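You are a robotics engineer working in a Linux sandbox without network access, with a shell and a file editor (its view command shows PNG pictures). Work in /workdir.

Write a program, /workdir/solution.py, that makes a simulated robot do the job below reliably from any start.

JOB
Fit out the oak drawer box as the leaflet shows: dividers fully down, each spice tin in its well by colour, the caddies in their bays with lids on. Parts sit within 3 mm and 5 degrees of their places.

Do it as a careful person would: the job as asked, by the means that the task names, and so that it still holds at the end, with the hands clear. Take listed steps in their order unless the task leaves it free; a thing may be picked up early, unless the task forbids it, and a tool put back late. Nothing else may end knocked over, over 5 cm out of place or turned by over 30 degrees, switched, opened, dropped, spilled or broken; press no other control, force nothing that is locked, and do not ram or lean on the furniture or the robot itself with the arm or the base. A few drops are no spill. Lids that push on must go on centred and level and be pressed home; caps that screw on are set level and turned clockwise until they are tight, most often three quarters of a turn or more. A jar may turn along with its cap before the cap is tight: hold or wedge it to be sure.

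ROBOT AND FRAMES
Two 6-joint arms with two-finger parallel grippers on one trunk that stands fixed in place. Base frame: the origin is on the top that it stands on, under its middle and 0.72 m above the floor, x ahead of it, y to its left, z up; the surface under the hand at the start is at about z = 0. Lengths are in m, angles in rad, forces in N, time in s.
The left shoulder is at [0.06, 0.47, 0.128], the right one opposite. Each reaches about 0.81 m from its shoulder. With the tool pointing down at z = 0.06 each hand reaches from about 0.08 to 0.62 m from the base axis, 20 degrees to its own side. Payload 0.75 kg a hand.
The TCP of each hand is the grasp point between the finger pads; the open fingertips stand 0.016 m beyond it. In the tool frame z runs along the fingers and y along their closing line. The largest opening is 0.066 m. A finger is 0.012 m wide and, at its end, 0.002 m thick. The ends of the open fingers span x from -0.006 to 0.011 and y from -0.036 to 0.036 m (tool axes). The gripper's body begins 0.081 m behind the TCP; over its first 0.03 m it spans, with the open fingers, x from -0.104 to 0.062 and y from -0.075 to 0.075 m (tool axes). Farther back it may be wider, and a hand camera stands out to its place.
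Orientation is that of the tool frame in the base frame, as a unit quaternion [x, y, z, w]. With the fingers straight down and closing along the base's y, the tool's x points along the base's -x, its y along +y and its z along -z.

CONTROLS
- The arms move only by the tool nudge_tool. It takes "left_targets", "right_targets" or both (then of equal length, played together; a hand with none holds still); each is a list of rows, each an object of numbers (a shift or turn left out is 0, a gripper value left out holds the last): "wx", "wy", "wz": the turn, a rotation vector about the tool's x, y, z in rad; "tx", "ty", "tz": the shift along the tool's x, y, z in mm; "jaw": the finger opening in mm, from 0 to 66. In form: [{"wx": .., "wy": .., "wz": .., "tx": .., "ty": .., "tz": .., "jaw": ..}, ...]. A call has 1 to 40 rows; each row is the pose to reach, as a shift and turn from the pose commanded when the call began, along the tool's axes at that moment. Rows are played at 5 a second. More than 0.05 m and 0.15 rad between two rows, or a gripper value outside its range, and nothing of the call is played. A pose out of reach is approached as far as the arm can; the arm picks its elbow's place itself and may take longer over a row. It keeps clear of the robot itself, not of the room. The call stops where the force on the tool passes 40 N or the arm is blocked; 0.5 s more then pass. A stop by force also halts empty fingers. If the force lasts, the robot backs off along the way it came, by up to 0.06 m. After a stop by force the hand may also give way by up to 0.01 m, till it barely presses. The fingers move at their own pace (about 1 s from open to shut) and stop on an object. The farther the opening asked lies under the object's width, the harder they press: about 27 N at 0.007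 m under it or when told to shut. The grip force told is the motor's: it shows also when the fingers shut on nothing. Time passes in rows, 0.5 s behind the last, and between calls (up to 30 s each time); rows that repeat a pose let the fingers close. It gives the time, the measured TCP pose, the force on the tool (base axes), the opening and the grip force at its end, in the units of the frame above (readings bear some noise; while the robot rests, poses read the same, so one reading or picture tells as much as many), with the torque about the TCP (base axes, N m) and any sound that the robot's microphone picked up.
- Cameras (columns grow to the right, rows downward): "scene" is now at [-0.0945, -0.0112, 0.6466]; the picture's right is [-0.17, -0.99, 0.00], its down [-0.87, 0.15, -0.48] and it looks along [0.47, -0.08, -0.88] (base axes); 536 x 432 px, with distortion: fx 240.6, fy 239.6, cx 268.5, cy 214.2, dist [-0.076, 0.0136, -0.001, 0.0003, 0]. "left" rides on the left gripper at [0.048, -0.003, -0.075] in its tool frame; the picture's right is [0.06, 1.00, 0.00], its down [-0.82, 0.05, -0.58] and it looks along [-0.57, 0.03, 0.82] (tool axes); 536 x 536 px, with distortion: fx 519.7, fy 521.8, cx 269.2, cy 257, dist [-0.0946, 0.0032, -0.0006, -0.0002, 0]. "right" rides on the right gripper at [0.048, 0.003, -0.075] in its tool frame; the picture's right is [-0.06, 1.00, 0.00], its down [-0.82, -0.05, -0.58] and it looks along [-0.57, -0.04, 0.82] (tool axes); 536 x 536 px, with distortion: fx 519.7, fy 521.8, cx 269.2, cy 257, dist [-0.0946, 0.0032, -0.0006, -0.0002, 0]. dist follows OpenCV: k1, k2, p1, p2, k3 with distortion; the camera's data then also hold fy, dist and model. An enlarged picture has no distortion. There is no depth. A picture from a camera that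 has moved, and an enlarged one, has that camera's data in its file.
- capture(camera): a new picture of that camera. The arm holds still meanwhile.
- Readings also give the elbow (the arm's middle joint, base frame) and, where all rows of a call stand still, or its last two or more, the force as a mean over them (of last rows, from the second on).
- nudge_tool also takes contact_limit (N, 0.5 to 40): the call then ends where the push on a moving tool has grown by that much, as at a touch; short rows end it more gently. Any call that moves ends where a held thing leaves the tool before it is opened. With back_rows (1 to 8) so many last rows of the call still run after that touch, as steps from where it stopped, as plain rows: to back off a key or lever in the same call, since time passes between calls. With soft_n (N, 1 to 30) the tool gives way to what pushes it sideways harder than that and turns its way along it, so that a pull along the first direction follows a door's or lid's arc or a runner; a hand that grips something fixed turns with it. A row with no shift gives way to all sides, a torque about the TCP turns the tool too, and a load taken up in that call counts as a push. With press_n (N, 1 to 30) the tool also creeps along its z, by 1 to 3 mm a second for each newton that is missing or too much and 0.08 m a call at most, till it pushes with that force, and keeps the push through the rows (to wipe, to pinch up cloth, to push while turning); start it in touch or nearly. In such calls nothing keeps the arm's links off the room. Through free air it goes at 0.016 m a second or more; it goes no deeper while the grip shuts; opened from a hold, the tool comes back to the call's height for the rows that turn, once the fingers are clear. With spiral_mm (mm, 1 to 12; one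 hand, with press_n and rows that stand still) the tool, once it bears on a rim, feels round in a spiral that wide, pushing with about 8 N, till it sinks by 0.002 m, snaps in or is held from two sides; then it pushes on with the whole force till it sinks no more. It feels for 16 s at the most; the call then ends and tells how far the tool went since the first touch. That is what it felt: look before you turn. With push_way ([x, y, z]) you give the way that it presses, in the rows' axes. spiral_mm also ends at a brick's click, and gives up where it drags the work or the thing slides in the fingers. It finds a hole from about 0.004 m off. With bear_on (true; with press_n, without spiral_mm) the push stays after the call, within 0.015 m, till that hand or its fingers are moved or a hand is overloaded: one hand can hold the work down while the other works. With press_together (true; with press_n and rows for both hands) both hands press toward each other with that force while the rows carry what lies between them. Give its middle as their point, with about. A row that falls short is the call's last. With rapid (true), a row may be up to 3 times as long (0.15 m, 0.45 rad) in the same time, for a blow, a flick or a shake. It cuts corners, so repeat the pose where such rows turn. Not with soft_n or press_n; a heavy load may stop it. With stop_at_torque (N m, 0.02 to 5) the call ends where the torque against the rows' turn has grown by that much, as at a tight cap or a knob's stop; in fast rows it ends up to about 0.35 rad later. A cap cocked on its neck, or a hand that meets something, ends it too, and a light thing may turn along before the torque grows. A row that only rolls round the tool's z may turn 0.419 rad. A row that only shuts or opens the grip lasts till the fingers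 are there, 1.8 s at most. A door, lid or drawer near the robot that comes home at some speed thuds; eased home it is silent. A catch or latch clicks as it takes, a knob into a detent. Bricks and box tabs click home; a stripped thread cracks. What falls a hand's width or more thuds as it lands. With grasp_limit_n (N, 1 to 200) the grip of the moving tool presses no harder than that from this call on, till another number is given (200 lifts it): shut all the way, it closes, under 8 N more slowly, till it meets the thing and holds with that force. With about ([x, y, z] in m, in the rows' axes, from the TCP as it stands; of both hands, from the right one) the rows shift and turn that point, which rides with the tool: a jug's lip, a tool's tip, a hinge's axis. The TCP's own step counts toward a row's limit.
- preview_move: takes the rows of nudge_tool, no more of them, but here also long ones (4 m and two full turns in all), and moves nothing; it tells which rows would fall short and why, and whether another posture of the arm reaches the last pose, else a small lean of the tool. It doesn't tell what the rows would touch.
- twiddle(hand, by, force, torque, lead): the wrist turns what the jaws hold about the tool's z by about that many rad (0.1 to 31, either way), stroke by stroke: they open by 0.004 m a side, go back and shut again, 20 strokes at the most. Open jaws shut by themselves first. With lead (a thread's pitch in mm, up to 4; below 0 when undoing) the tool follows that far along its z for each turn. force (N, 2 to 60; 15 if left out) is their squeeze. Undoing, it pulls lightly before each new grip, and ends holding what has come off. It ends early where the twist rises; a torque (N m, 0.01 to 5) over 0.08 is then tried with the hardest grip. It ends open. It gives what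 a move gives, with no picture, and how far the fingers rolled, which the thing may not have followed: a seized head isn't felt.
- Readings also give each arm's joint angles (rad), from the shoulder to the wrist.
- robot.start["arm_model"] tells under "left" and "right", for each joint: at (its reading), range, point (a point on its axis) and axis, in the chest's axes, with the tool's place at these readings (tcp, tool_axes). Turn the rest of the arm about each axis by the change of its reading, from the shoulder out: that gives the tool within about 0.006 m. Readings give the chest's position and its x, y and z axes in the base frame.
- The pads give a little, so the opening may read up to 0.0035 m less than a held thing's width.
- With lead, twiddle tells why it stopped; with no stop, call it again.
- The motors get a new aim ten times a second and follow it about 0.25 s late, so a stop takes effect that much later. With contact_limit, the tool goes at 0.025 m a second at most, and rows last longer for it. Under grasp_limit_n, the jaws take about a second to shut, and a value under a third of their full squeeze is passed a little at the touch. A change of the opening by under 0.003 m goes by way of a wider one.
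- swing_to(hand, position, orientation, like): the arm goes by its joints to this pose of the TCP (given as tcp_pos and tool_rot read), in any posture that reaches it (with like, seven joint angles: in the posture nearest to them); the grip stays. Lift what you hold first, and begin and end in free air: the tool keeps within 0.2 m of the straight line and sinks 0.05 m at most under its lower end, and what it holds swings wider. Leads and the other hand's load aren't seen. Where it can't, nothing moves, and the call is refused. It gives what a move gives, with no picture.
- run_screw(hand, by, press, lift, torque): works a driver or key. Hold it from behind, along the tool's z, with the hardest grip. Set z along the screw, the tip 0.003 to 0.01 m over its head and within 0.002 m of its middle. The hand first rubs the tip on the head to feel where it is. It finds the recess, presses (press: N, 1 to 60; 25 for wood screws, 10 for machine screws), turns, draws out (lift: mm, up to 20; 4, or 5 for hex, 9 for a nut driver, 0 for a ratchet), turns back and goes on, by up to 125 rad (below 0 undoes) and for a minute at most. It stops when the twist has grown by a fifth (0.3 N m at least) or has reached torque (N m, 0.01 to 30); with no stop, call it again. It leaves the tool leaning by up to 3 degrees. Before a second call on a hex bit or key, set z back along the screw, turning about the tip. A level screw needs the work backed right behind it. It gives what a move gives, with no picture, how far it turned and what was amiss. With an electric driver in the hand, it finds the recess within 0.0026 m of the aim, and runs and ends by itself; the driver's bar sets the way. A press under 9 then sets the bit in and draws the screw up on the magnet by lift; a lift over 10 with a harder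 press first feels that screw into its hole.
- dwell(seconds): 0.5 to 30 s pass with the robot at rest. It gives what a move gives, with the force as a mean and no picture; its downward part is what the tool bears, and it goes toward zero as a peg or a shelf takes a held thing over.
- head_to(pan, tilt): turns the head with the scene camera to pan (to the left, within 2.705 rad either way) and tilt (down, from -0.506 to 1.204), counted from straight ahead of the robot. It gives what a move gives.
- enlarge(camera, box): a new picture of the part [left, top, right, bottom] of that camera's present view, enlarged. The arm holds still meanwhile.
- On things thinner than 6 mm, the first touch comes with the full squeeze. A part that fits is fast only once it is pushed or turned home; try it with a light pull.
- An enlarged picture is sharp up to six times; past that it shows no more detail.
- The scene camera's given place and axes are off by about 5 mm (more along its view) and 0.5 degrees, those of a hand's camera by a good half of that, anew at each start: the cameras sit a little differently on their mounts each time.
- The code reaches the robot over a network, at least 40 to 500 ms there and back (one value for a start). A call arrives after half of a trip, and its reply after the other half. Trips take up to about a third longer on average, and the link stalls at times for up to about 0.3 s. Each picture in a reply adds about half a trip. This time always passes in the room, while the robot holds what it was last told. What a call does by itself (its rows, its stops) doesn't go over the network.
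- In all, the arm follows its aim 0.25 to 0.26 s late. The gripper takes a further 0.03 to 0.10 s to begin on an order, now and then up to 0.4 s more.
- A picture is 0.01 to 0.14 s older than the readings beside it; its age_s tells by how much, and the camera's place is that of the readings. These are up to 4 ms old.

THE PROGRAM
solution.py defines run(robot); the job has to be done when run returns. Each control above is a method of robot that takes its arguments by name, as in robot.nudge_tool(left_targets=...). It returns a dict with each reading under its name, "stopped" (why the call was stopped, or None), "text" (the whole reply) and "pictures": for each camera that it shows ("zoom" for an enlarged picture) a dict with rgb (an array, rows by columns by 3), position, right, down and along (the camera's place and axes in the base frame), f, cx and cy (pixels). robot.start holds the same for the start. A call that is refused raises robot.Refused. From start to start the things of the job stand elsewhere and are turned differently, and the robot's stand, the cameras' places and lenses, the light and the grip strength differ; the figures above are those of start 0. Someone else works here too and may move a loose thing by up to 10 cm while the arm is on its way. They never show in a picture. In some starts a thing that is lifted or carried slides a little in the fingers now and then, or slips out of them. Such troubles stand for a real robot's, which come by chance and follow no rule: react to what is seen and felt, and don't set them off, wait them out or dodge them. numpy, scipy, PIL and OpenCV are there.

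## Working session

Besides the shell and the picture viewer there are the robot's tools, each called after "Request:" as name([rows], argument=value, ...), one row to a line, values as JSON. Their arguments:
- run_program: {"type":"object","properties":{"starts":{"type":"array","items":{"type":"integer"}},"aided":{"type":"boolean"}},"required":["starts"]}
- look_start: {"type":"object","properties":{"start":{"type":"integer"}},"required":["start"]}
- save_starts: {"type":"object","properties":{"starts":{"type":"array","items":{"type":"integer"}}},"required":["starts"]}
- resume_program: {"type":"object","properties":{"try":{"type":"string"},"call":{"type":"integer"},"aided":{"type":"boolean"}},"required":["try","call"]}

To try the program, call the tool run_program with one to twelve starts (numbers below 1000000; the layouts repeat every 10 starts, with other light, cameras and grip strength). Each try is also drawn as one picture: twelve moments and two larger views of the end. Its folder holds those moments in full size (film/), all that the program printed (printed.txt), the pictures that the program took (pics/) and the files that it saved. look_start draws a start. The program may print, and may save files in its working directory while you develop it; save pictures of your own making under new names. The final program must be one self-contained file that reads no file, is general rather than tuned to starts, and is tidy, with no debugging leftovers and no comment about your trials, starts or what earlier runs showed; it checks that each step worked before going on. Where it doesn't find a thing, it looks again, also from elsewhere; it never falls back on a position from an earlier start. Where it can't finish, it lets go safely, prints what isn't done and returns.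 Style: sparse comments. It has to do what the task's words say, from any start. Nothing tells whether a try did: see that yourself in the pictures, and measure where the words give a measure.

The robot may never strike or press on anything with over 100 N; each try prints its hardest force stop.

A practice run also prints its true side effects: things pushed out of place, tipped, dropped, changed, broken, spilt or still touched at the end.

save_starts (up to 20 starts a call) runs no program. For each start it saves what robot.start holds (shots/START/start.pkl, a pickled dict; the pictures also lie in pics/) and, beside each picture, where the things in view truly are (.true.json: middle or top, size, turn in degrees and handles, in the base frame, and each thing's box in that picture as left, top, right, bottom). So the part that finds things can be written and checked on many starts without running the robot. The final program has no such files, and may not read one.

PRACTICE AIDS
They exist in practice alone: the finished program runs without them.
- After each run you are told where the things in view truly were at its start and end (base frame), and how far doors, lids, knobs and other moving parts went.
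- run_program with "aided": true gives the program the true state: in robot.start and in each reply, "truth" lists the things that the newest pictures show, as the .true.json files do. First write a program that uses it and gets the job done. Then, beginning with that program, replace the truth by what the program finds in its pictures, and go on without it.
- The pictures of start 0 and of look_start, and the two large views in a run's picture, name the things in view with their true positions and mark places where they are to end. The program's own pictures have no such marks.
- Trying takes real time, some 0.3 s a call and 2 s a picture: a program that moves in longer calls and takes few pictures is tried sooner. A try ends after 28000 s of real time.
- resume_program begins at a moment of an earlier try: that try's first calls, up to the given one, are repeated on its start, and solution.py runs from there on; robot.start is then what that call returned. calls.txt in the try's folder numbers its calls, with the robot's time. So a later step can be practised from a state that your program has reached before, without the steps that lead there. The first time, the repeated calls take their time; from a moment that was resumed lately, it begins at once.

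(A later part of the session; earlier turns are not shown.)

```bash
cd /workdir && cat src/c_parts.py src/d_find.py; cat inject.py hooks.py pv.py build.sh lg.sh sm.sh
```

```text
# ---------------------------------------------------------------- the kit (origin under the middle, long axis y)

GROOVES, SLOT_Y, FLOOR, RIM, WELL_PITCH = (-66.5, 0.0, 66.5), 23.5, 8, 62, 46


def box_shape():
    """The green front is at +y."""
    s = Shape().block((-141, 141), (-130, 130), (0, FLOOR)).block((-148, 148), (130, 148), (0, 74), True)
    s.block((-141, -133), (-130, 130), (0, RIM)).block((129, 141), (-130, 130), (0, RIM))
    s.block((-141, 141), (-130, -122), (0, RIM)).block((-141, 141), (122, 130), (0, RIM))
    s.path((-141, 130, 0), (-141, -130, 0), (141, -130, 0), (141, 130, 0))
    s.frame((-141, 141), (-130, 130), RIM).posts((-141, 141), (-130, 130), (0, RIM))
    s.posts((-129, 129), (-118, 118), (FLOOR, RIM))
    for z in (FLOOR, RIM):
        s.path((129, -118, z), (129, 118, z))

    def grooved_wall(at, half, grooves):
        cuts = [-half, *grooves, half]
        for a, b in zip(cuts, cuts[1:]):
            i, j = a in grooves, b in grooves
            s.block(*zip(at(a + 4.3 * i, 0, 0), at(b - 4.3 * j, 5, RIM)))
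            s.path(at(a + 5.6 * i, 0, RIM), at(b - 5.6 * j, 0, RIM))
            s.path(at(a + 4.3 * i, 0, FLOOR), at(b - 4.3 * j, 0, FLOOR))
        for g in grooves:
            s.path(at(g - 5.6, 0, RIM), at(g - 5.6, 4, RIM), at(g + 5.6, 4, RIM), at(g + 5.6, 0, RIM))
            for side in (-4.3, 4.3):
                for depth in (0, 4):
                    s.path(at(g + side, depth, FLOOR), at(g + side, depth, RIM - 4))

    grooved_wall(lambda a, depth, z: (a, 118 + depth, z), 129, GROOVES)
    grooved_wall(lambda a, depth, z: (a, -118 - depth, z), 129, GROOVES)
    grooved_wall(lambda a, depth, z: (-129 - depth, a, z), 118, (SLOT_Y,))
    return s


def dark_shape():
    a, b = SLOT_Y - 4.4, SLOT_Y + 4.4
    s = Shape().block((-1, 4), (-121.5, 121.5), (0, 40))
    s.block((-4, 4), (-121.5, a), (0, 40)).block((-4, 4), (b, 121.5), (0, 40))
    outline = [(-4, -121.5), (-4, a), (-1, a), (-1, b), (-4, b), (-4, 121.5), (4, 121.5), (4, -121.5), (-4, -121.5)]
    for z in (0, 40):
        s.path(*[(x, y, z) for x, y in outline])
    return s.posts((-4, 4), (-121.5, 121.5), (0, 40)).posts((-4,), (a, b), (0, 40))


def board(s, outline):
    for x in (-4, 4):
        s.path(*[(x, y, z) for y, z in outline + outline[:1]])
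    for y, z in outline:
        if z in (0, 40):
            s.path((-4, y, z), (4, y, z))
    return s


def twin_shape():
    s = Shape().block((-4, 4), (-99.25, 98.25), (0, 19.5))
    for y in ((-99.25, -37.65), (-28.85, 28.85), (37.65, 98.25)):
        s.block((-4, 4), y, (0, 40))
    notch = [(-5.5, 40), (-4.4, 37), (-4.4, 19.5), (4.4, 19.5), (4.4, 37), (5.5, 40)]
    slots = [(c + y, z) for c in (-33.25, 33.25) for y, z in notch]
    return board(s, [(-99.25, 0), (-99.25, 40)] + slots + [(98.25, 40), (98.25, 0)])


def cross_shape():
    a, b = SLOT_Y - 4.4, SLOT_Y + 4.4
    s = Shape().block((-4, 4), (-121.5, 121.5), (20.5, 40))
    s.block((-4, 4), (-121.5, a), (0, 40)).block((-4, 4), (b, 121.5), (0, 40))
    return board(s, [(-121.5, 0), (-121.5, 40), (121.5, 40), (121.5, 0), (b, 0), (b, 20.5), (a, 20.5), (a, 0)])


def rack_shape():
    s = Shape().block((-28, 28), (-117, 117), (0, 22), True)
    for y in np.arange(-2, 3) * WELL_PITCH:
        s.hole(y, 20.7).ring(20.7, 22, y).ring(20.7, 0, y)
    return s


def caddy_shape():
    s = Shape().block((-28, 28), (-44, 44), (0, 5))
    for k in (-1, 1):
        s.block((23 * k, 28 * k), (-44, 44), (0, 54)).block((-28, 28), (39 * k, 44 * k), (0, 54))
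    s.frame((-28, 28), (-44, 44), 0).frame((-28, 28), (-44, 44), 54).posts((-28, 28), (-44, 44), (0, 54))
    return s.frame((-23, 23), (-39, 39), 54)


def lid_shape():
    s = Shape().block((-28, 28), (-44, 44), (6, 10.4), True).block((-22, 22), (-38, 38), (0, 6))
    return s.rod(7, (10.4, 25)).ring(6.5, 25.7)


SHAPES = {
    "box": box_shape(), "dark": dark_shape(), "twin": twin_shape(), "cross": cross_shape(), "rack": rack_shape(),
    "tin": Shape().rod(20, (0, 60)).ring(20, 0).ring(20, 60), "caddy": caddy_shape(), "lid": lid_shape(),
    "stand": Shape().block((-80, 80), (-99, -79), (0, 18), True).block((-80, 80), (79, 99), (0, 18), True),
}
CLOSE_UP = {**SHAPES, "tin": Shape().ring(20, 47.3)}  # the seam of a tin's cap tells its top
HANDLE = Shape().block((-55, 55), (148, 182), (0, 50))
STAND_SLOTS = {"dark divider": 60, "twin divider": 20, "cross divider 1": -20, "cross divider 2": -60}
TIN_COLOURS = ("black", "white", "green", "yellow", "red")

# Places in the box's frame, as the leaflet shows them.
BAYS = [shift(x * MM, 72.75 * MM, FLOOR * MM) for x in (-99.75, -33.25, 33.25)]
PLACES = {
    "dark": [shift(GROOVES[2] * MM, 0, FLOOR * MM)],
    "twin": [shift(-33.25 * MM, SLOT_Y * MM, FLOOR * MM) @ rz(-math.pi / 2)],
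    "cross": [shift(x * MM, 0, FLOOR * MM) for x in GROOVES[:2]],
    "rack": [shift(99.75 * MM, 0, FLOOR * MM)],
    "tin": [shift(99.75 * MM, k * WELL_PITCH * MM, FLOOR * MM) for k in (2, 1, 0, -1, -2)],
    "caddy": BAYS,
}

# Log red/green, blue/green and brightness against the worktop: mean and spread.
COLOURS = {
    "oak": ((0.07, -0.12, -0.25), (0.10, 0.14, 0.60)), "brown": ((0.10, 0.04, -0.95), (0.09, 0.12, 0.40)),
    "black": ((-0.11, 0.20, -0.95), (0.09, 0.14, 0.40)), "white": ((-0.13, 0.19, 0.30), (0.09, 0.12, 0.35)),
    "green": ((-0.52, -0.18, -0.55), (0.20, 0.20, 0.50)), "yellow": ((0.07, -0.82, -0.12), (0.15, 0.28, 0.50)),
    "red": ((0.68, 0.14, -0.60), (0.28, 0.20, 0.50)),
}


# ---------------------------------------------------------------- the robot's solids

TIP = 16.2 * MM


def finger_shape(k):
    tip = [(-1.5, 0, 16.2), (8.5, 0, 16.2), (8.5, 1.5 * k, 16.2), (-1.5, 1.5 * k, 16.2)]
    waist = [(-20, 5.1 * k, -35), (18.3, 5.1 * k, -35), (18.3, 25.3 * k, -35), (-20, 25.3 * k, -35)]
    root = [(x, y * k, z) for x, z in ((-24, -48), (30, -46), (-18, -75), (18, -75)) for y in (7, 27)]
    s = Shape().wedge(tip + waist).wedge(waist + root).path(*tip[:2])
    for a, b in zip(tip, waist):
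        s.path(a, b)
    return s


FINGERS = {k: finger_shape(k) for k in (-1, 1)}
PALM = (Shape().block((-20, 20), (-75, 75), (-98, -74)).block((-30, 30), (-40, 40), (-100, -81))
        .block((-36, 20), (-22, 22), (-140, -95)).block((-22, 22), (-25, 25), (-218, -140))
        .block((-111, -63), (-21, 21), (-134, -95)).block((-70, -30), (-10, 10), (-138, -112)))
LENS = Shape().block((42, 63), (-11, 11), (-92, -72)).block((20, 50), (-4, 4), (-92, -82))
FOREARM = Shape().block((-20, 20), (-25, 25), (-25, 315)).block((-22, 38), (-27, 27), (120, 235))
UPPER_ARM = Shape().block((-45, 22), (-40, 40), (-30, 325))
ARM_BASE = Shape().rod(105, (0, 12)).rod(72, (0, 85)).rod(58, (0, 150))
KEEP_OUT = Shape().rod(113, (0, 86))  # the arm does not go this near its own base
POLE = Shape().rod(48, (0, 25)).rod(24, (0, 600))
HAND_CAMERA = {"left": pose(np.array([47.39, -2.86, -74.13]) * MM, rot([-0.4901, -0.4620, 1.4592])),
               "right": pose(np.array([47.65, 2.98, -74.99]) * MM, rot([-0.4687, -0.4981, 1.5744]))}


# ---------------------------------------------------------------- finding things

CELL = 2 * MM
WORKTOP = np.array([[-0.08, -0.84], [0.76, 0.72]])


def likeness(log_rgb, colour):
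    mean, spread = COLOURS[colour]
    c = np.stack([log_rgb[..., 0] - log_rgb[..., 1], log_rgb[..., 2] - log_rgb[..., 1], log_rgb.mean(-1)], -1)
    return np.exp(-0.5 * (((c - mean) / spread) ** 2).sum(-1))


class Overhead:
    """A picture redrawn from straight above for any height, so that shapes can be slid over it."""

    WAYS, PAD = 12, 120

    def __init__(self, picture):
        self.picture, self.eye = picture, picture.cam[:3, 3]
        w, h = picture.width, picture.height
        rays = picture.rays([(0, 0), (w, 0), (0, h), (w, h), (w / 2, h / 2)]) @ picture.cam[:3, :3].T
        feet = self.eye[:2] + rays[:, :2] * self.eye[2] / np.maximum(-rays[:, 2:], 0.05)
        self.low, high = np.maximum(feet.min(0), WORKTOP[0]), np.minimum(feet.max(0), WORKTOP[1])
        self.middle = np.clip(feet[-1], self.low, high)
        self.grid = np.stack(np.meshgrid(*[np.arange(a, b, CELL) for a, b in zip(self.low, high)]), -1)
        self.layers = {}

    def plane(self, z):
        return np.dstack([self.grid, np.full(self.grid.shape[:2], z)])

    def colours(self, z):
        uv = self.picture.project(apply(inv(self.picture.cam), self.plane(z)))
        return sample(self.picture.log, uv) - self.picture.tint, self.picture.inside(uv) * sample(self.picture.weight, uv)

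    def layer(self, z):
        """For each direction, a padded map of how plain an edge runs that way."""
        if z not in self.layers:
            view, seen = self.colours(z)
            vivid = view + 1.5 * (view - view.mean(-1, keepdims=True))
            gx, gy = [cv2.Sobel(vivid, cv2.CV_32F, i, 1 - i, scale=0.25) for i in (1, 0)]
            power = (gx * gx + gy * gy).mean(-1)
            plain = seen * power / (cv2.dilate(power, np.ones((3, 3), np.uint8)) + 0.08 ** 2)
            across = np.arctan2((2 * gx * gy).mean(-1), (gx * gx - gy * gy).mean(-1))
            maps = []
            for k in range(self.WAYS):
                m = (plain * np.maximum(-np.cos(across - 2 * math.pi * k / self.WAYS), 0) ** 3).astype(np.float32)
                maps.append(np.pad(0.3 * m + 0.7 * cv2.dilate(m, np.ones((3, 3), np.uint8)), self.PAD))
            self.layers[z] = maps
        return self.layers[z]

    def outside(self, outlines):
        free = np.ones(self.grid.shape[:2], np.float32)
        for outline in outlines:
            cv2.fillConvexPoly(free, cv2.convexHull(np.rint((outline[:, :2] - self.low) / CELL).astype(np.int32)), 0.0)
        return free

    def stamp(self, group):
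        """Some visible level edge points of a group of (shape, pose), in order round it: height, cell, direction."""
        here = shift(*self.middle)
        found = []
        for shape, T in group:
            eye = apply(inv(here @ T), self.eye)
            P, along, _ = shape.edges(eye)
            keep = np.flatnonzero(np.abs(along @ T[2, :3]) < 0.5)[::1 + len(P) // 400]
            keep = keep[~shape.hides(eye, P[keep])]
            found.append(np.c_[apply(T, P[keep]), along[keep] @ T[:2, :3].T])
        E = np.concatenate(found)
        heights, counts = np.unique(np.rint(E[:, 2] / 0.006) * 0.006, return_counts=True)
        levels = heights[np.argsort(-counts)[:2]]
        E = E[np.argsort(np.arctan2(E[:, 1], E[:, 0]))][np.linspace(0, len(E) - 1, 80).astype(int)]
        z = levels[np.abs(E[:, 2:3] - levels).argmin(1)]
        sight = E[:, :3] + here[:3, 3] - self.eye
        cells = np.rint((E[:, :2] + sight[:, :2] * ((z - E[:, 2]) / sight[:, 2])[:, None]) / CELL).astype(int)
        ways = np.rint(np.arctan2(E[:, 4], E[:, 3]) / math.pi * self.WAYS).astype(int) % self.WAYS
        return z, np.clip(cells + self.PAD, 0, 2 * self.PAD), ways

    def candidates(self, group, colour, yaws, count, chance):
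        """The likeliest poses of the group among the given turns and all shifts; chance weighs the places."""
        h, w = self.grid.shape[:2]
        scores = []
        for a in yaws:
            sides = np.zeros((5, h, w), np.float32)
            heights, cells, ways = self.stamp([(s, rz(a) @ T) for s, T in group])
            for i, (z, (x, y), way) in enumerate(zip(heights, cells, ways)):
                sides[i // 16] += self.layer(z)[way][y:y + h, x:x + w]
            scores.append((0.7 * sides.mean(0) + 0.3 * sides.min(0)) / 16)
        scores = np.array(scores)
        tone = cv2.blur(likeness(self.colours(0.8 * heights.max())[0], colour), (17, 17))
        if colour == "oak":
            tone = cv2.dilate(tone, np.ones((21, 21), np.uint8))  # the hollow parts are dark inside
        best = np.ascontiguousarray(scores.max(0) * np.minimum(0.15 + tone, 0.6) / 0.6 * chance)
        out = []
        for _ in range(count):
            row, column = np.unravel_index(best.argmax(), best.shape)
            out.append((best[row, column], shift(*self.grid[row, column]) @ rz(yaws[scores[:, row, column].argmax()])))
            cv2.circle(best, (int(column), int(row)), 9, 0.0, -1)
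        return out


class Change:
    """Where two pictures from the same camera differ."""

    def __init__(self, before, after):
        self.picture = after
        difference = after.log - before.log
        difference = np.abs(difference - np.median(difference.reshape(-1, 3), 0)).max(2)
        self.changed = cv2.blur((difference > 0.06).astype(np.float32), (5, 5))

    def at(self, P):
        return np.minimum(1.0, 1.3 * sample(self.changed, self.picture.project(apply(inv(self.picture.cam), P))))


def best_map(maps, T):
    return min(maps, key=lambda m: np.abs(m.picture.project(apply(inv(m.picture.cam), T[:3, 3]))
                                          / (m.picture.width, m.picture.height) - 0.5).max())


def colour_match(picture, shape, T, colour):
    """How much of the shape's visible area has the colour."""
    back = inv(picture.cam)
    outline = picture.project(apply(back @ T, shape.edges(apply(inv(T), picture.cam[:3, 3]))[0]))
    lo, hi = outline.min(0), outline.max(0)
    uv = np.stack(np.meshgrid(np.linspace(lo[0], hi[0], 30), np.linspace(lo[1], hi[1], 30)), -1).reshape(-1, 2)
    uv = uv[picture.inside(uv)]
    if len(uv):
        far = picture.rays(uv) * 2
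        uv = uv[~unhidden(far, [(shape, back @ T, -MM)])]
    return float(likeness(sample(picture.log, uv) - picture.tint, colour).mean()) if len(uv) > 10 else 0.0


# ======================= development: open the fingers on the way to practise recovery
_I={}
_S['cap']=(3300,30)
def _choose(job):
    w=job.world; rng=_I['rng']=np.random.default_rng(int(w.head.rgb.sum())%100000); _I['w']=w
    _I['todo']=CHOOSE(w,rng); LOG('INJECT plan',[t.name for t in _I['todo']])
_wrap(Job,'fit_out',_choose)
_play=Arm.play
def _inj(arm,poses,jaws):
    t=_I.get('w') and _I['w'].held(arm)
    if not t or t not in _I['todo'] or len(poses)<16: return _play(arm,poses,jaws)
    _I['todo'].remove(t); rng=_I['rng']
    k=int(rng.integers(8,12)) if rng.random()<EARLY else int(rng.integers(12,len(poses)-2))
    tilt={'tin':.5,'caddy':.55,'lid':.4,'rack':.0}.get(t.kind,.25)*rng.choice([-1,1])*rng.uniform(.6,1.1)
    A=poses[k]; B=raised(A,.012)@(rx(tilt) if t in _I['w'].dividers or rng.random()<.6 else ry(tilt))
    if strain(arm,B)==math.inf: B=A
    P=poses[:k+1]+line(A,B)+[B]*2; _play(arm,P,jaws[:1]*len(P)); _play(arm,[B]*2,[min(OPEN,t.grasp.width+.03)]*2)
    raise Dropped('let go for practice')
Arm.play=_inj
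EARLY=.6
def CHOOSE(w,rng): return [w.tins[i] for i in rng.permutation(5)[:2]]+[w.caddies[rng.integers(3)],w.lids[rng.integers(3)]]+[w.rack]*int(rng.random()<.3)


# ======================= development hooks
import time as _t, pickle as _pk, os as _os, traceback as _tb, copy as _cp
np.set_printoptions(precision=1,suppress=True,linewidth=220)
_S=dict(cap=(2800,14),n=0,t0=_t.time(),rt=0,truth={},log=None,world=None,pics=0,calls=0)
def LOG(*a):
    if _S['log'] is None: _S['log']=open('log.txt','w')
    print(f"{_S['calls']:4d}",*a,file=_S['log'],flush=True)
def _f(v,k=1000,p=1): return '('+' '.join(f'{x*k:.{p}f}' for x in np.ravel(v))+')'
def _d(d): return _f(d[:3])+_f(d[3:],1/DEG)
class _Rec:
    def __init__(s,r): s.r=r; s.start=r.start; s.Refused=r.Refused
    def __getattr__(s,n):
        def f(**k):
            r=getattr(s.r,n)(**k); _S['calls']+=1; _S['rt']=r.get('time_s',_S['rt']); _S['pics']+=len(r.get('pictures') or ())
            if _t.time()-_S['t0']>_S['cap'][0] or _S.get('tr',0)>_S['cap'][1]: raise RuntimeError('dev cap')
            if 'out of reach' in r['text']: LOG('SHORT',[l for l in r['text'].split('\n') if 'out of reach' in l][0][-110:])
            if 'time_s' in r and 'left_ft_force' in r: _S['last']=r
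            if r.get('truth'): _S['truth']=r['truth']
            if r.get('stopped'): LOG('STOPPED',r['stopped'])
            for l in r['text'].split('\n'):
                if any(w in l.lower() for w in('sound','heard','click','thud','microph')): LOG('SOUND',l[:150])
            return r
        return f
def _wrap(cls,name,before=None,after=None):
    old=getattr(cls,name)
    def f(self,*a,**k):
        x=before(self,*a,**k) if before else None
        r=old(self,*a,**k)
        if after: after(self,r,x,*a,**k)
        return r
    setattr(cls,name,f)
def _overlay(f):
    ims=[]
    for v,(pic,_) in enumerate(f.views):
        im=np.zeros((536,536,3),np.uint8); im[:pic.height]=pic.rgb
        uv=f.uv+f.normal*(f.J@(f.u-f.origin))[:,None]
        for p,ok,n in zip(uv[f.view==v],f.agrees[f.view==v],f.names[f.view==v]):
            cv2.circle(im,tuple(np.rint(p).astype(int).tolist()),1,((0,255,0) if n in f.unknowns and n!='box' else (0,200,255)) if ok else (255,0,255),-1)
        ims.append(im)
    im=np.hstack(ims); cv2.putText(im,str(_S['n']),(3,16),0,.6,(255,255,0),2)
    cv2.imwrite(f"f{_S['n']:03d}.jpg",im[...,::-1],[1,88])
def _state(w):
    return dict(things={t.name:(t.parent and t.parent.name,t.local,t.done,t.host and t.host.name,t.seat,t.origin) for t in w.things()},arms={a.name:{k:_cp.deepcopy(getattr(a,k)) for k in('q','width','error','slack','camera')} for a in w.arms},tint=w.tint,head=w.head.cam)
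def _pic(p): return dict(png=cv2.imencode('.jpg',p.rgb,[1,97])[1],cam=p.cam,focal=p.focal,centre=p.centre,dist=p.dist,tint=p.tint,carrier=p.carrier and p.carrier.name)
def _fit(w,f,t0,views,spreads,effort=1,**k):
    if len(views)==1 and not views[0].carrier and views[0].focal[0]<620 or _S.get('quiet'): return
    _S['n']+=1
    _pk.dump((_state(w),[_pic(v) for v in views],{x.name:s for x,s in spreads.items()},effort,_S['truth']),open(f"f{_S['n']:03d}.pkl",'wb'))
    if f is None: LOG('   fit',_S['n'],'NONE'); return
    _overlay(f)
    o=[]
    for n,u in f.unknowns.items():
        d=gap(f.poses[n],u.T)
        o.append(n[:5]+(_d(d) if n!='box' else _f(d[:2])+_f(d[5:],1/DEG))+(''if n in('left','right') else '['+' '.join('%d:%.0f'%(f.support(n,v)[0],100*f.support(n,v)[1]) for v in range(len(views)))+' q%.0f]'%(100*f.quality(n))))
    LOG('   fit',_S['n'],' '.join(o),'%.1fs'%(_t.time()-t0))
_wrap(World,'fit',lambda *a,**k:_t.time(),_fit)
def _follow(a,r,x,path,jaw=None,rest=2,anchor=False,**k):
    if rest and VERBOSE: LOG('   ',a.name[0],'MOVE' if anchor else 'move',len(path),'err',_d(gap(a.at(),path[-1])),'q',_f(a.q-a.joints(path[-1]),p=0),'F',_f(_S['last'][a.name+'_ft_force'],1,0),'w%.1f'%(a.width*1e3))
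_wrap(Arm,'follow',None,_follow)
_wrap(Arm,'grip',None,lambda a,r,x,jaw,*k:LOG('   ',a.name[0],'grip %.1f -> %.1f  %.0fN'%(jaw*1e3,a.width*1e3,_S['last'][a.name+'_grip_force'])))
def _gs(hold):
    a,g=hold; tip=apply(g.T,[PAD_X,0,TIP])*1e3; return f"{a.name[0].upper()}({tip[0]:.0f},{tip[1]:.0f},{tip[2]:.0f}|{math.degrees(math.asin(g.T[2,0])):.0f})"
_wrap(Planner,'plan',lambda s,*a:_t.time(),lambda s,r,t0,*a:LOG('PLAN',s.thing.name,_gs(r.first),'' if r.meeting is None else _f(r.meeting[:3,3],p=0)+'%.0f '%(yaw_of(r.meeting)/DEG)+_gs(r.last),'' if r.stop is None else 'STOP'+_f(r.stop[:3,3],p=0),'cost %.1f %.1fs'%(r.cost,_t.time()-t0),'real %.0f robot %.0f'%(_t.time()-_S['t0'],_S['rt'])))
_wrap(Job,'recover',lambda j,thing,tr:_S.update(tr=_S.get('tr',0)+1) or LOG('TROUBLE',thing.name,repr(tr)[:120],[_f(a.at()[:3,3],p=0) for a in j.world.arms]))
_wrap(Job,'pass_stage',None,lambda j,r,x,arm,thing,st,v:LOG('  STAGE',st.gate,'%.0f,%.0f'%v,'ok' if r else 'BLOCKED',_where(j,thing).split('est')[0]))
def _where(j,thing):
    if thing.seat is None or thing.local is None: return ''
    B_=inv(j.box.at()); s='off'+_d(gap(B_@thing.at(),B_@thing.place()))
    c=corners(thing.shape,thing.at()).mean(0); T=[t for t in _S['truth'] or () if np.linalg.norm(np.array(t['centre'])-c)<.02 and 'box' not in t['name']]; B=[t for t in _S['truth'] or () if 'box' in t['name']]
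    if T and B:
        t=min(T,key=lambda t:np.linalg.norm(np.array(t['centre'])-c)); b=B[0]; G=shift(*b['centre'][:2],.002)@rz(b['yaw']*DEG)@shift(0,-.0245)
        s+=' est-true'+_f(apply(B_,c)-apply(inv(G),t['centre']))
    return s
_wrap(Job,'measure',None,lambda j,r,x,arm,thing,*a,**k:LOG('  MEAS',_where(j,thing)))
_wrap(Job,'check',None,lambda j,r,x,things:[LOG('  CHECK',t.name,t.done,_where(j,t)) for t in things])
_wrap(Job,'go_home',None,lambda j,r,x,arm,thing:LOG('  STAGE 0 0,0','ok' if r else 'BLOCKED'))
_wrap(Job,'press',lambda j,t:LOG('PRESS',t.name))
def _bp(w,r,x,thing,views,seeds,spread,*a):
    _S['quiet']=False; LOG('  SEARCH',thing.name,len(seeds),'q%.2f'%r); w.fit(views,{thing:spread(thing)},0)
_wrap(World,'best_pose',lambda *a:_S.update(quiet=True),_bp)
def _truth(w):
    o=[]
    for t in _S['truth'] or ():
        d=min(np.linalg.norm(corners(x.shape,x.at()).mean(0)-t['centre']) for x in w.things())
        if d>.016 and 'box' not in t['name']: o.append(t['name']+_f(t['centre'],p=0)+_f(t['foot_top_z'],p=0)+'%.0f'%(d*1e3))
    return ' UNEXPLAINED '+' '.join(o) if o else ''
_wrap(World,'refresh',None,lambda w,r,x,lost=None:LOG('REFRESH',lost and lost.local is not None and _d(gap(lost.at(),np.eye(4))),'missing',[t.name for t in w.parts if t.local is None],_truth(w)))
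_wrap(World,'survey',None,lambda w,r,x:LOG('SURVEY',' '.join(t.name[:3]+_f(t.at()[:3,3],p=0) for t in w.things()),'fix',_d(gap(w.head_fix,np.eye(4))),_truth(w)))
VERBOSE=True
_run=run
def run(robot):
    try: _run(_Rec(robot))
    except Exception: LOG(_tb.format_exc()); print(_tb.format_exc()[-300:])
    print('real %.0f robot %.0f pics %d calls %d'%(_t.time()-_S['t0'],_S['rt'],_S['pics'],_S['calls']))
"""pv.py run:call[:n] ... -> the n-th zoom picture at or after that call"""
import sys,glob,cv2,numpy as np
ims=[]
for a in sys.argv[1:]:
    r,c,*n=a.split(':'); d=glob.glob(f'/workdir/runs/{r}')[0]
    if c[0]=='f': im=cv2.imread(f'{d}/f{int(c[1:]):03d}.jpg'); L=[im[:,i:i+536] for i in range(0,im.shape[1],536)]; L=[L[int(k)] for k in n[0]] if n else L; name=c
    else:
        f=[f for f in sorted(glob.glob(d+'/pics/*.png'),key=lambda f:int(f.split('/')[-1].split('_')[0])) if int(f.split('/')[-1].split('_')[0])>=int(c)][int(n[0]) if n else 0]; L=[cv2.imread(f)]; name=f.split('/')[-1]
    for x in L:
        im=np.zeros((536,536,3),np.uint8); im[:min(536,x.shape[0])]=x[:536]; cv2.putText(im,r[-2:]+' '+name,(3,528),0,.6,(0,255,255),2); ims.append(cv2.resize(im,(400,400),interpolation=cv2.INTER_AREA))
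while len(ims)%4 and len(ims)>4: ims.append(ims[0]*0)
cv2.imwrite('/workdir/tmp/a.png',np.vstack([np.hstack(ims[i:i+4]) for i in range(0,len(ims),4)]))
#!/bin/sh
cd /workdir; cat src/*.py $@ > solution.py; python -m pyflakes solution.py 2>/dev/null | grep -v "redefinition\|unused" ; python -c "import ast;ast.parse(open('solution.py').read())"; wc -l solution.py
#!/bin/sh
# lg.sh run from to [pattern]
awk -v a=$2 -v b=$3 '$1>=a && $1<=b' /workdir/runs/$1*/log.txt | grep -E "${4:-.}" | sed 's/  */ /g; s/-0\.0/0/g; s/\([( ]\)0\.0/\10/g' | cut -c1-${5:-200}
#!/bin/sh
# summary of a run
./lg.sh $1 ${2:-0} ${3:-9999} 'PLAN|STAGE|TROUBLE|PRESS|False|SEARCH|SOUND|UNEXPL|SHORT' 150 | awk '/PLAN/{printf "\n%s %s %s %s %s: ",$1,$3,$4,$5,($0~/STOP/?"STOP":"")} /STAGE/{printf "%s%s ",$3,($5=="ok"?"+":"X")} /TROUBLE/{s=$0; sub(/^[^(]*\(/,"",s); printf "[%s %s] ",$1,substr(s,2,28)} /SHORT/{printf "[SHORT] "} /PRESS/{printf "PRESS "} /CHECK.*False/{printf "NOTDONE "} /SEARCH/{printf "search:%s ",$NF} /SOUND/{printf "SOUND "} /UNEXPL/{printf "UNEXPL "}' | awk '/X|\[|PRESS|NOTDONE|search|SOUND|UNEXPL/' | cut -c1-${4:-260}
```

```bash
cd /workdir && cat src/a_geom.py src/b_vision.py
```

```text
import copy
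import math
from collections import namedtuple

import cv2
import numpy as np
from scipy.spatial import ConvexHull

MM = 0.001
DEG = math.pi / 180


# ---------------------------------------------------------------- poses

def rot(v):
    return cv2.Rodrigues(np.asarray(v, float))[0]


def rotvec(R):
    w = np.array([R[2, 1] - R[1, 2], R[0, 2] - R[2, 0], R[1, 0] - R[0, 1]]) / 2
    s, c = np.linalg.norm(w), (R[0, 0] + R[1, 1] + R[2, 2] - 1) / 2
    if c < -0.9:
        return cv2.Rodrigues(np.ascontiguousarray(R[:3, :3]))[0].ravel()
    return w if s < 1e-12 else w * math.atan2(s, c) / s


def pose(p=(0, 0, 0), R=None):
    T = np.eye(4)
    T[:3, 3] = p
    if R is not None:
        T[:3, :3] = R
    return T


def shift(x=0.0, y=0.0, z=0.0):
    return pose((x, y, z))


def turn(axis, a):
    i, j = (axis + 1) % 3, (axis + 2) % 3
    T = np.eye(4)
    T[i, i] = T[j, j] = math.cos(a)
    T[j, i] = math.sin(a)
    T[i, j] = -T[j, i]
    return T


def rx(a):
    return turn(0, a)


def ry(a):
    return turn(1, a)


def rz(a):
    return turn(2, a)


def inv(T):
    return pose(-T[:3, :3].T @ T[:3, 3], T[:3, :3].T)


def apply(T, P):
    return np.asarray(P) @ T[:3, :3].T + T[:3, 3]


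def moved(T, d):
    """T shifted by d[:3] and turned about its own origin by d[3:], both in its parent's axes."""
    return pose(T[:3, 3] + d[:3], rot(d[3:]) @ T[:3, :3])


def gap(A, B):
    """The d for which moved(B, d) is A."""
    return np.r_[A[:3, 3] - B[:3, 3], rotvec(A[:3, :3] @ B[:3, :3].T)]


def apart(A, B):
    d = gap(A, B)
    return np.linalg.norm(d[:3]), np.linalg.norm(d[3:])


def yaw_of(T):
    return math.atan2(T[1, 0] - T[0, 1], T[0, 0] + T[1, 1])


def wrap(a, period=2 * math.pi):
    return (a + period / 2) % period - period / 2


def from_quat(q):
    q = np.asarray(q, float) / np.linalg.norm(q)
    s = np.linalg.norm(q[:3])
    return rot(q[:3] / max(s, 1e-12) * 2 * math.atan2(s, q[3]))


def to_quat(T):
    v = rotvec(T[:3, :3])
    a = np.linalg.norm(v)
    return [float(x) for x in np.r_[v / max(a, 1e-12) * math.sin(a / 2), math.cos(a / 2)]]


# ---------------------------------------------------------------- arm kinematics

UPPER, UPPER_LEAN, FORE, HAND = 0.30585, 0.19595, 0.3, 0.1998
Q_LOW = np.array([-3.05, -1.81, 0.30, -3.05, 0.0, -3.05])
Q_HIGH = np.array([3.05, 1.22, 3.10, 3.05, 2.19, 3.05])
SHOULDER = {"left": np.array([0.06, 0.47, 0.128]), "right": np.array([0.06, -0.47, 0.128])}


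def links(side, q):
    """Frames at the shoulder, elbow, wrist (before and after its bend) and TCP."""
    a = pose(SHOULDER[side]) @ rz(q[0]) @ ry(q[1] + UPPER_LEAN)
    b = a @ shift(z=UPPER) @ ry(q[2] - UPPER_LEAN)
    c = b @ shift(z=FORE) @ rz(q[3])
    d = c @ ry(q[4])
    return a, b, c, d, d @ shift(z=HAND) @ rz(q[5])


def forward(side, q):
    return links(side, q)[-1]


def jacobian(side, q):
    a, b, c, d, e = links(side, q)
    axes = np.array([(0, 0, 1), a[:3, 1], b[:3, 1], c[:3, 2], c[:3, 1], d[:3, 2]])
    at = np.array([T[:3, 3] for T in (a, a, b, c, c, c)])
    return np.r_[np.cross(axes, e[:3, 3] - at).T, axes.T]


def inverse(side, T):
    """Joint angles (elbow up) for a TCP pose, or None if it is out of reach."""
    w = T[:3, 3] - HAND * T[:3, 2] - SHOULDER[side]
    r = math.hypot(w[0], w[1])
    c = (r * r + w[2] ** 2 - UPPER ** 2 - FORE ** 2) / (2 * UPPER * FORE)
    if abs(c) >= 1:
        return None
    bend = math.acos(c)
    lean = math.atan2(r, w[2]) - math.atan2(FORE * math.sin(bend), UPPER + FORE * c)
    waist = math.atan2(w[1], w[0])
    R = (rz(waist) @ ry(lean + bend))[:3, :3].T @ T[:3, :3]
    return np.array([waist, lean - UPPER_LEAN, bend + UPPER_LEAN, math.atan2(R[1, 2], R[0, 2]),
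                     math.acos(min(1.0, max(-1.0, R[2, 2]))), math.atan2(R[2, 1], -R[2, 0])])


# ---------------------------------------------------------------- pictures and shapes

class Picture:
    """The carrier is the arm that the camera rides on, the tint the worktop's colour; weight says where edges count."""

    def __init__(self, data, carrier=None):
        self.rgb = np.ascontiguousarray(data["rgb"], np.uint8)
        self.height, self.width = self.rgb.shape[:2]
        u, _, v = np.linalg.svd(np.c_[data["right"], data["down"], data["along"]])
        self.cam = pose(data["position"], u @ v)
        self.focal = np.array([data["f"], data.get("fy", data["f"])], float)
        self.centre = np.array([data["cx"], data["cy"]], float) - 0.5
        self.dist = np.asarray(data.get("dist", np.zeros(5)), float)
        self.log = np.log(cv2.GaussianBlur(self.rgb.astype(np.float32), (0, 0), 0.7) + 14)
        self.carrier, self.tint = carrier, np.median(self.log[::3, ::3].reshape(-1, 3), 0)
        self.weight = np.ones(self.rgb.shape[:2], np.float32)

    def project(self, P):
        """Pixels of points in the camera's frame; points it cannot see land far outside."""
        z = np.maximum(P[..., 2], 1e-3)
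        x, y = P[..., 0] / z, P[..., 1] / z
        if self.dist.any():
            k1, k2, p1, p2, _ = self.dist
            x, y = np.clip(x, -9, 9), np.clip(y, -9, 9)
            r = np.minimum(x * x + y * y, 3.0)
            k = 1 + r * (k1 + k2 * r)
            x, y = x * k + 2 * p1 * x * y + p2 * (r + 2 * x * x), y * k + p1 * (r + 2 * y * y) + 2 * p2 * x * y
        return np.stack([x, y], -1) * self.focal + self.centre

    def rays(self, uv):
        K = np.array([[self.focal[0], 0, self.centre[0]], [0, self.focal[1], self.centre[1]], [0, 0, 1]])
        xy = cv2.undistortPoints(np.asarray(uv, float).reshape(-1, 1, 2), K, self.dist)[:, 0]
        return np.c_[xy, np.ones(len(xy))]

    def inside(self, uv, margin=4):
        return ((uv[..., 0] > margin) & (uv[..., 0] < self.width - 1 - margin)
                & (uv[..., 1] > margin) & (uv[..., 1] < self.height - 1 - margin))


def enlarged(robot, camera, wide, points):
    """A new picture of the part of a camera's wide view that holds the points (camera's frame)."""
    uv = wide.project(points)
    frame = np.array([wide.width, wide.height], float)
    size = frame * np.clip((np.ptp(uv, axis=0) / frame).max(), 1 / 6, 0.98)
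    low = np.clip((uv.min(0) + uv.max(0) - size) / 2, 0, frame - size - 1e-3)
    return Picture(robot.enlarge(camera=camera, box=np.r_[low, low + size].tolist())["pictures"]["zoom"], wide.carrier)


def sample(image, uv):
    uv = np.asarray(uv, np.float32)
    flat = uv.reshape(-1, 2)
    grid = np.zeros((-(-len(flat) // 1000) * 1000 or 1000, 2), np.float32)
    grid[:len(flat)] = np.clip(flat, -1e4, 1e4)
    out = cv2.remap(image, grid.reshape(-1, 1000, 2), None, cv2.INTER_LINEAR, borderMode=cv2.BORDER_REPLICATE)
    return out.reshape((-1,) + image.shape[2:])[:len(flat)].reshape(uv.shape[:-1] + image.shape[2:])


class Shape:
    """Solid blocks, wedges and upright rods, and the edges that a camera sees on them. Built in mm."""

    def __init__(self):
        self.blocks, self.wedges, self.rods, self.holes = [], [], [], []
        self.lines, self.rings = [], []
        self._dense = None

    def block(self, x, y, z, edges=False):
        self.blocks.append(np.array([sorted(x), sorted(y), sorted(z)], float).T * MM)
        if edges:
            self.frame(x, y, z[0]).frame(x, y, z[1]).posts(x, y, z)
        return self

    def wedge(self, corners):
        self.wedges.append(np.unique(ConvexHull(np.array(corners, float) * MM).equations.round(6), axis=0))
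        return self

    def rod(self, r, z):
        self.rods.append(np.array([r, z[0], z[1]]) * MM)
        return self

    def hole(self, y, r):
        self.holes.append(np.array([y, r]) * MM)
        return self

    def path(self, *points):
        P = np.array(points, float) * MM
        self.lines += list(zip(P, P[1:]))
        return self

    def frame(self, x, y, z):
        return self.path(*[(x[i], y[j], z) for i, j in ((0, 0), (1, 0), (1, 1), (0, 1), (0, 0))])

    def posts(self, xs, ys, z):
        for x in xs:
            for y in ys:
                self.path((x, y, z[0]), (x, y, z[1]))
        return self

    def ring(self, r, z, y=0.0):
        self.rings.append(np.array([r, y, z]) * MM)
        return self

    def edges(self, eye):
        """Points about 1 mm apart on all edges, their directions, and their edge number plus fraction."""
        if self._dense is None:
            parts = [self._line(a, b) for a, b in self.lines]
            for r, y, z in self.rings:
                t = np.arange(0.5, round(2 * math.pi * r / MM)) / round(2 * math.pi * r / MM)
                c, s = np.cos(2 * math.pi * t), np.sin(2 * math.pi * t)
                parts.append(np.c_[r * c, y + r * s, z + 0 * t, -s, c, 0 * t, t])
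            self._dense = parts
        parts = list(self._dense)
        for r, z0, z1 in self.rods:
            spread = math.acos(min(1.0, r / max(math.hypot(eye[0], eye[1]), 1e-9)))
            for a in math.atan2(eye[1], eye[0]) + np.array([-spread, spread]):
                x, y = r * math.cos(a), r * math.sin(a)
                parts.append(self._line(np.array([x, y, z0]), np.array([x, y, z1])))
        E = np.concatenate(parts)
        return E[:, :3], E[:, 3:6], E[:, 6] + np.repeat(np.arange(len(parts)), [len(p) for p in parts])

    @staticmethod
    def _line(a, b):
        length = np.linalg.norm(b - a)
        n = max(1, round(length / MM))
        t = np.arange(0.5, n) / n
        return np.c_[a + t[:, None] * (b - a), np.tile((b - a) / length, (n, 1)), t]

    def hides(self, eye, P, grow=-0.15 * MM):
        """Which of the sight lines from eye to the points pass through the solid."""
        d = P - eye
        d = np.where(np.abs(d) < 1e-9, 1e-9, d)
        hidden = np.zeros(len(P), bool)
        for lo, hi in self.blocks:
            a, b = (lo - grow - eye) / d, (hi + grow - eye) / d
            t0, t1 = np.maximum(np.minimum(a, b).max(1), 0), np.minimum(np.maximum(a, b).min(1), 1)
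            hit = t0 < t1
            for y, r in self.holes:
                ends = [np.hypot(eye[0] + t * d[:, 0], eye[1] + t * d[:, 1] - y) for t in (t0, t1)]
                hit &= np.maximum(*ends) > r - grow
            hidden |= hit
        for planes in self.wedges:
            rate = d @ planes[:, :3].T + 1e-12
            t = (grow - planes[:, 3] - planes[:, :3] @ eye) / rate
            hidden |= np.where(rate < 0, t, 0).max(1, initial=0) < np.where(rate > 0, t, 1).min(1, initial=1)
        for r, z0, z1 in self.rods:
            a, b = (z0 - grow - eye[2]) / d[:, 2], (z1 + grow - eye[2]) / d[:, 2]
            t0, t1 = np.maximum(np.minimum(a, b), 0), np.minimum(np.maximum(a, b), 1)
            t = np.clip(-(d[:, :2] @ eye[:2]) / (d[:, :2] ** 2).sum(1), t0, t1)
            hidden |= (t0 < t1) & (np.hypot(eye[0] + t * d[:, 0], eye[1] + t * d[:, 1]) < r + grow)
        return hidden

    def distance(self, P):
        """Distance of points from the solid, below zero inside it."""
        out = np.full(len(P), 9.0)
        for lo, hi in self.blocks:
            e = np.maximum(lo - P, P - hi)
            d = np.linalg.norm(np.maximum(e, 0), axis=1) + np.minimum(e.max(1), 0)
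            for y, r in self.holes:
                d = np.maximum(d, r - np.hypot(P[:, 0], P[:, 1] - y))
            out = np.minimum(out, d)
        for planes in self.wedges:
            out = np.minimum(out, (P @ planes[:, :3].T + planes[:, 3]).max(1))
        for r, z0, z1 in self.rods:
            e = np.c_[np.hypot(P[:, 0], P[:, 1]) - r, np.maximum(z0 - P[:, 2], P[:, 2] - z1)]
            out = np.minimum(out, np.linalg.norm(np.maximum(e, 0), axis=1) + np.minimum(e.max(1), 0))
        return out


def unhidden(P, solids):
    """Which points of the camera's frame lie behind none of the (shape, pose, growth) solids."""
    free = np.ones(len(P), bool)
    for shape, T, grow in solids:
        back = inv(T)
        free[free] = ~shape.hides(back[:3, 3], apply(back, P[free]), grow)
    return free


def visible_edges(picture, shape, T, solids, spacing):
    """Edge points of a shape at pose T in the camera's frame, about `spacing` pixels apart."""
    P, along, tag = shape.edges(inv(T)[:3, 3])
    C = apply(T, P)
    uv = picture.project(C)
    keep = np.flatnonzero(picture.inside(uv) & (C[:, 2] > 0.02))
    step = picture.project(apply(T, P[keep] + along[keep] * MM)) - uv[keep]
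    length = np.maximum(np.linalg.norm(step, axis=1), 1e-9)
    pick = np.flatnonzero(np.diff(np.floor(np.cumsum(length) / spacing + 0.5), prepend=0) > 0)
    pick = pick[unhidden(C[keep[pick]], solids)]
    return P[keep[pick]], uv[keep[pick]], step[pick] / length[pick, None], tag[keep[pick]]


def edge_table(picture, uv, tangent, reach):
    """For each point and each pixel across its edge: where the nearest picture edge is, and how plain."""
    normal = np.c_[-tangent[:, 1], tangent[:, 0]]
    s = np.arange(-reach - 3, reach + 4)
    line = uv[:, None] + normal[:, None] * s[None, :, None]
    strips = [sample(picture.log, line + tangent[:, None] * k) for k in (-4.5, -2.7, -0.9, 0.9, 2.7, 4.5)]
    a, b = [(p[:, 2:] - p[:, :-2]) / 3 for p in (sum(strips[:3]), sum(strips[3:]))]
    a, b = [g + 1.5 * (g - g.mean(-1, keepdims=True)) for g in (a, b)]
    g = np.sqrt(np.maximum((a * b).mean(-1), 0)) * picture.inside(line[:, 1:-1], 2)
    left, mid, right = g[:, :-2], g[:, 1:-1], g[:, 2:]
    floor = max(0.012, 2.0 * float(np.median(np.sqrt(((a - b) ** 2).mean(-1)))) / 2)
    nearby = cv2.dilate(mid, np.ones((1, 7), np.uint8))
    peak = (mid > left) & (mid >= right) & (mid > floor) & (mid > 0.35 * nearby)
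    at = s[2:-2] + 0.5 * (left - right) / np.minimum(left - 2 * mid + right, -1e-9)
    plain = peak * (mid - floor) / (np.abs(mid - floor) + 0.05) * sample(picture.weight, line[:, 2:-2])
    n = peak.shape[1]
    index = np.arange(n)
    before = np.maximum.accumulate(np.where(peak, index, -9 * n), 1)
    after = np.minimum.accumulate(np.where(peak, index, 9 * n)[:, ::-1], 1)[:, ::-1]
    rows = np.arange(len(uv))[:, None]
    pull = [plain[rows, np.clip(k, 0, n - 1)] * (np.abs(k) < n) / (1.0 + (index - k) ** 2) for k in (before, after)]
    near = np.clip(np.where(pull[0] >= pull[1], before, after), 0, n - 1)
    return normal, np.where(peak, at, 0)[rows, near], plain[rows, near]


class Unknown:
    """A pose with a Gaussian prior on the d of moved(): six deviations or a covariance."""

    def __init__(self, T, spread):
        self.T = T
        spread = np.asarray(spread, float)
        w, V = np.linalg.eigh(spread if spread.ndim == 2 else np.diag(spread ** 2))
        self.root = V[:, w > 1e-13] * np.sqrt(w[w > 1e-13])


class Fit:
    """Finds the unknown poses that lay the shapes' edges on the pictures' edges.

    views holds (picture, layout); layout(poses) gives for every solid in the picture
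    (name, shape, pose in the camera's frame, growth). Solids without a name only hide others.
    """

    POINT_WEIGHT = 0.5

    def __init__(self, unknowns, views):
        self.unknowns, self.views = unknowns, views
        ends = np.cumsum([0] + [x.root.shape[1] for x in unknowns.values()])
        self.span = {k: slice(a, b) for k, a, b in zip(unknowns, ends, ends[1:])}
        self.size = ends[-1]
        self.rng = np.random.default_rng(0)

    def at(self, u):
        return {k: moved(x.T, x.root @ u[self.span[k]]) for k, x in self.unknowns.items()}

    def linearise(self, u, spacing, reach=None):
        """Edge points at u, how they move across their edges with u, and the picture edges near them."""
        step = 1e-3
        states = [self.at(u)] + [self.at(u + step * e) for e in np.eye(self.size)]
        groups = []
        for number, (picture, layout) in enumerate(self.views):
            layouts = [layout(s) for s in states]
            solids = [item[1:] for item in layouts[0]]
            found = []
            for i, (name, shape, T, _) in enumerate(layouts[0]):
                if name is None or all(np.array_equal(other[i][2], T) for other in layouts[1:]):
                    continue
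                P, uv, tangent, tag = visible_edges(picture, shape, T, solids, spacing)
                if len(P):
                    flow = np.stack([picture.project(apply(other[i][2], P)) - uv for other in layouts[1:]], 1)
                    J = (flow[..., 1] * tangent[:, :1] - flow[..., 0] * tangent[:, 1:]) / step
                    found.append((uv, tangent, J, np.full(len(P), name, object), tag, np.full(len(P), number)))
            if found:
                groups.append((picture, [np.concatenate(x) for x in zip(*found)]))
        if not groups:
            return False
        self.uv, _, self.J, self.names, self.tags, self.view = [
            np.concatenate(x) for x in zip(*[g[1] for g in groups])]
        self.reach = reach or int(np.clip(3 * np.percentile(np.linalg.norm(self.J, axis=1), 90), 8, 110))
        self.normal, self.edge_at, self.plain = [
            np.concatenate(x) for x in zip(*[edge_table(p, g[0], g[1], self.reach) for p, g in groups])]
        self.origin = u
        return True

    def match(self, U, width):
        d = (U - self.origin) @ self.J.T
        k = np.clip(np.rint(d).astype(int) + self.reach + 1, 0, self.edge_at.shape[1] - 1)
        k += np.arange(len(self.J)) * self.edge_at.shape[1]
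        miss = self.edge_at.ravel()[k] - d
        return miss, self.plain.ravel()[k], 1 / (1 + (miss / width) ** 2)

    def descend(self, U, widths):
        pairs = (self.J[:, :, None] * self.J[:, None, :]).reshape(len(self.J), -1)
        for width in widths:
            miss, plain, close = self.match(U, width)
            w = 2 * self.POINT_WEIGHT * plain * close ** 2 / width ** 2
            self.curvature = (w @ pairs).reshape(-1, self.size, self.size) + np.eye(self.size)
            U = U + np.linalg.solve(self.curvature, ((w * miss) @ self.J - U)[..., None])[..., 0]
        _, plain, close = self.match(U, widths[-1])
        return U, self.POINT_WEIGHT * (plain * close).sum(1) - 0.5 * (U ** 2).sum(1)

    def search(self, around, scatter, count, keep):
        """The best distinct minima that are found from many random beginnings."""
        if not self.linearise(around, 12):
            return []
        U = around + self.rng.normal(size=(count * 8, self.size)) * scatter * self.rng.uniform(0.3, 1.3, (count * 8, 1))
        wide = max(2.5, self.reach / 12)
        _, plain, close = self.match(U, wide)
        U = np.r_[around[None], U[np.argsort(-(plain * close).sum(1))[:count]]]
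        U, score = self.descend(U, np.geomspace(1.5 * wide, 1.5, 8))
        best = []
        for u in U[np.argsort(-score)]:
            if all(np.percentile(np.abs(self.J @ (u - b)), 95) > 3 for b in best):
                best.append(u)
                if len(best) == keep:
                    break
        return best

    def polish(self, u, widths):
        if not self.linearise(u, 8, 8):
            return u, -np.inf
        U, score = self.descend(u[None], widths)
        return U[0], score[0]

    def shake(self, u):
        """Looks for a better minimum along the directions that few edges pin down."""
        if not self.linearise(u, 8, 16):
            return u
        self.descend(u[None], (1.2,))
        w, V = np.linalg.eigh(self.curvature[0])
        steps = [k * V[:, i] / math.sqrt(w[i]) for i in range(self.size) for k in (-2.5, -1.2, 1.2, 2.5) if w[i] < 6]
        steps += list(2 * (self.rng.normal(size=(40, self.size)) / np.sqrt(w)) @ V.T)
        U, score = self.descend(u + np.array([0 * u] + steps), (2.5, 2, 1.5, 1.2, 1.2))
        return U[score.argmax()]

    def solve(self, effort=1):
        """Sets poses, covariance and per-point agreement; False if nothing is in view."""
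        seeds = [np.zeros(self.size)]
        if effort:
            seeds = self.search(seeds[0], 1.0, 60 * effort, 3)
        if effort > 1:
            seeds = [v for u in seeds for v in self.search(u, 0.5, 60, 2)]
        if not seeds:
            return False
        u = max((self.polish(u, (3, 2, 1.5, 1.2)) for u in seeds), key=lambda x: x[1])[0]
        self.u, self.score = self.polish(self.shake(u) if effort > 1 else u, (1.5, 1.2, 1.0, 1.0))
        if not np.isfinite(self.score):
            return False
        self.poses = self.at(self.u)
        cov = np.linalg.inv(self.curvature[0])
        self.cov = {k: x.root @ cov[self.span[k], self.span[k]] @ x.root.T for k, x in self.unknowns.items()}
        miss, plain, close = [x[0] for x in self.match(self.u[None], 1.0)]
        self.agrees, self.merit = (np.abs(miss) < 1.6) & (plain > 0.1), plain * close
        return True

    def quality(self, name):
        """Mean plainness and closeness of a shape's edges."""
        return float(self.merit[self.names == name].sum() / max(1, (self.names == name).sum()))

    def support(self, name=None, view=None):
        """How many edge points should show, and the share of them that do."""
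        pick = np.ones(len(self.J), bool)
        if name is not None:
            pick &= self.names == name
        if view is not None:
            pick &= self.view == view
        return int(pick.sum()), float(self.agrees[pick].mean()) if pick.any() else 0.0
```

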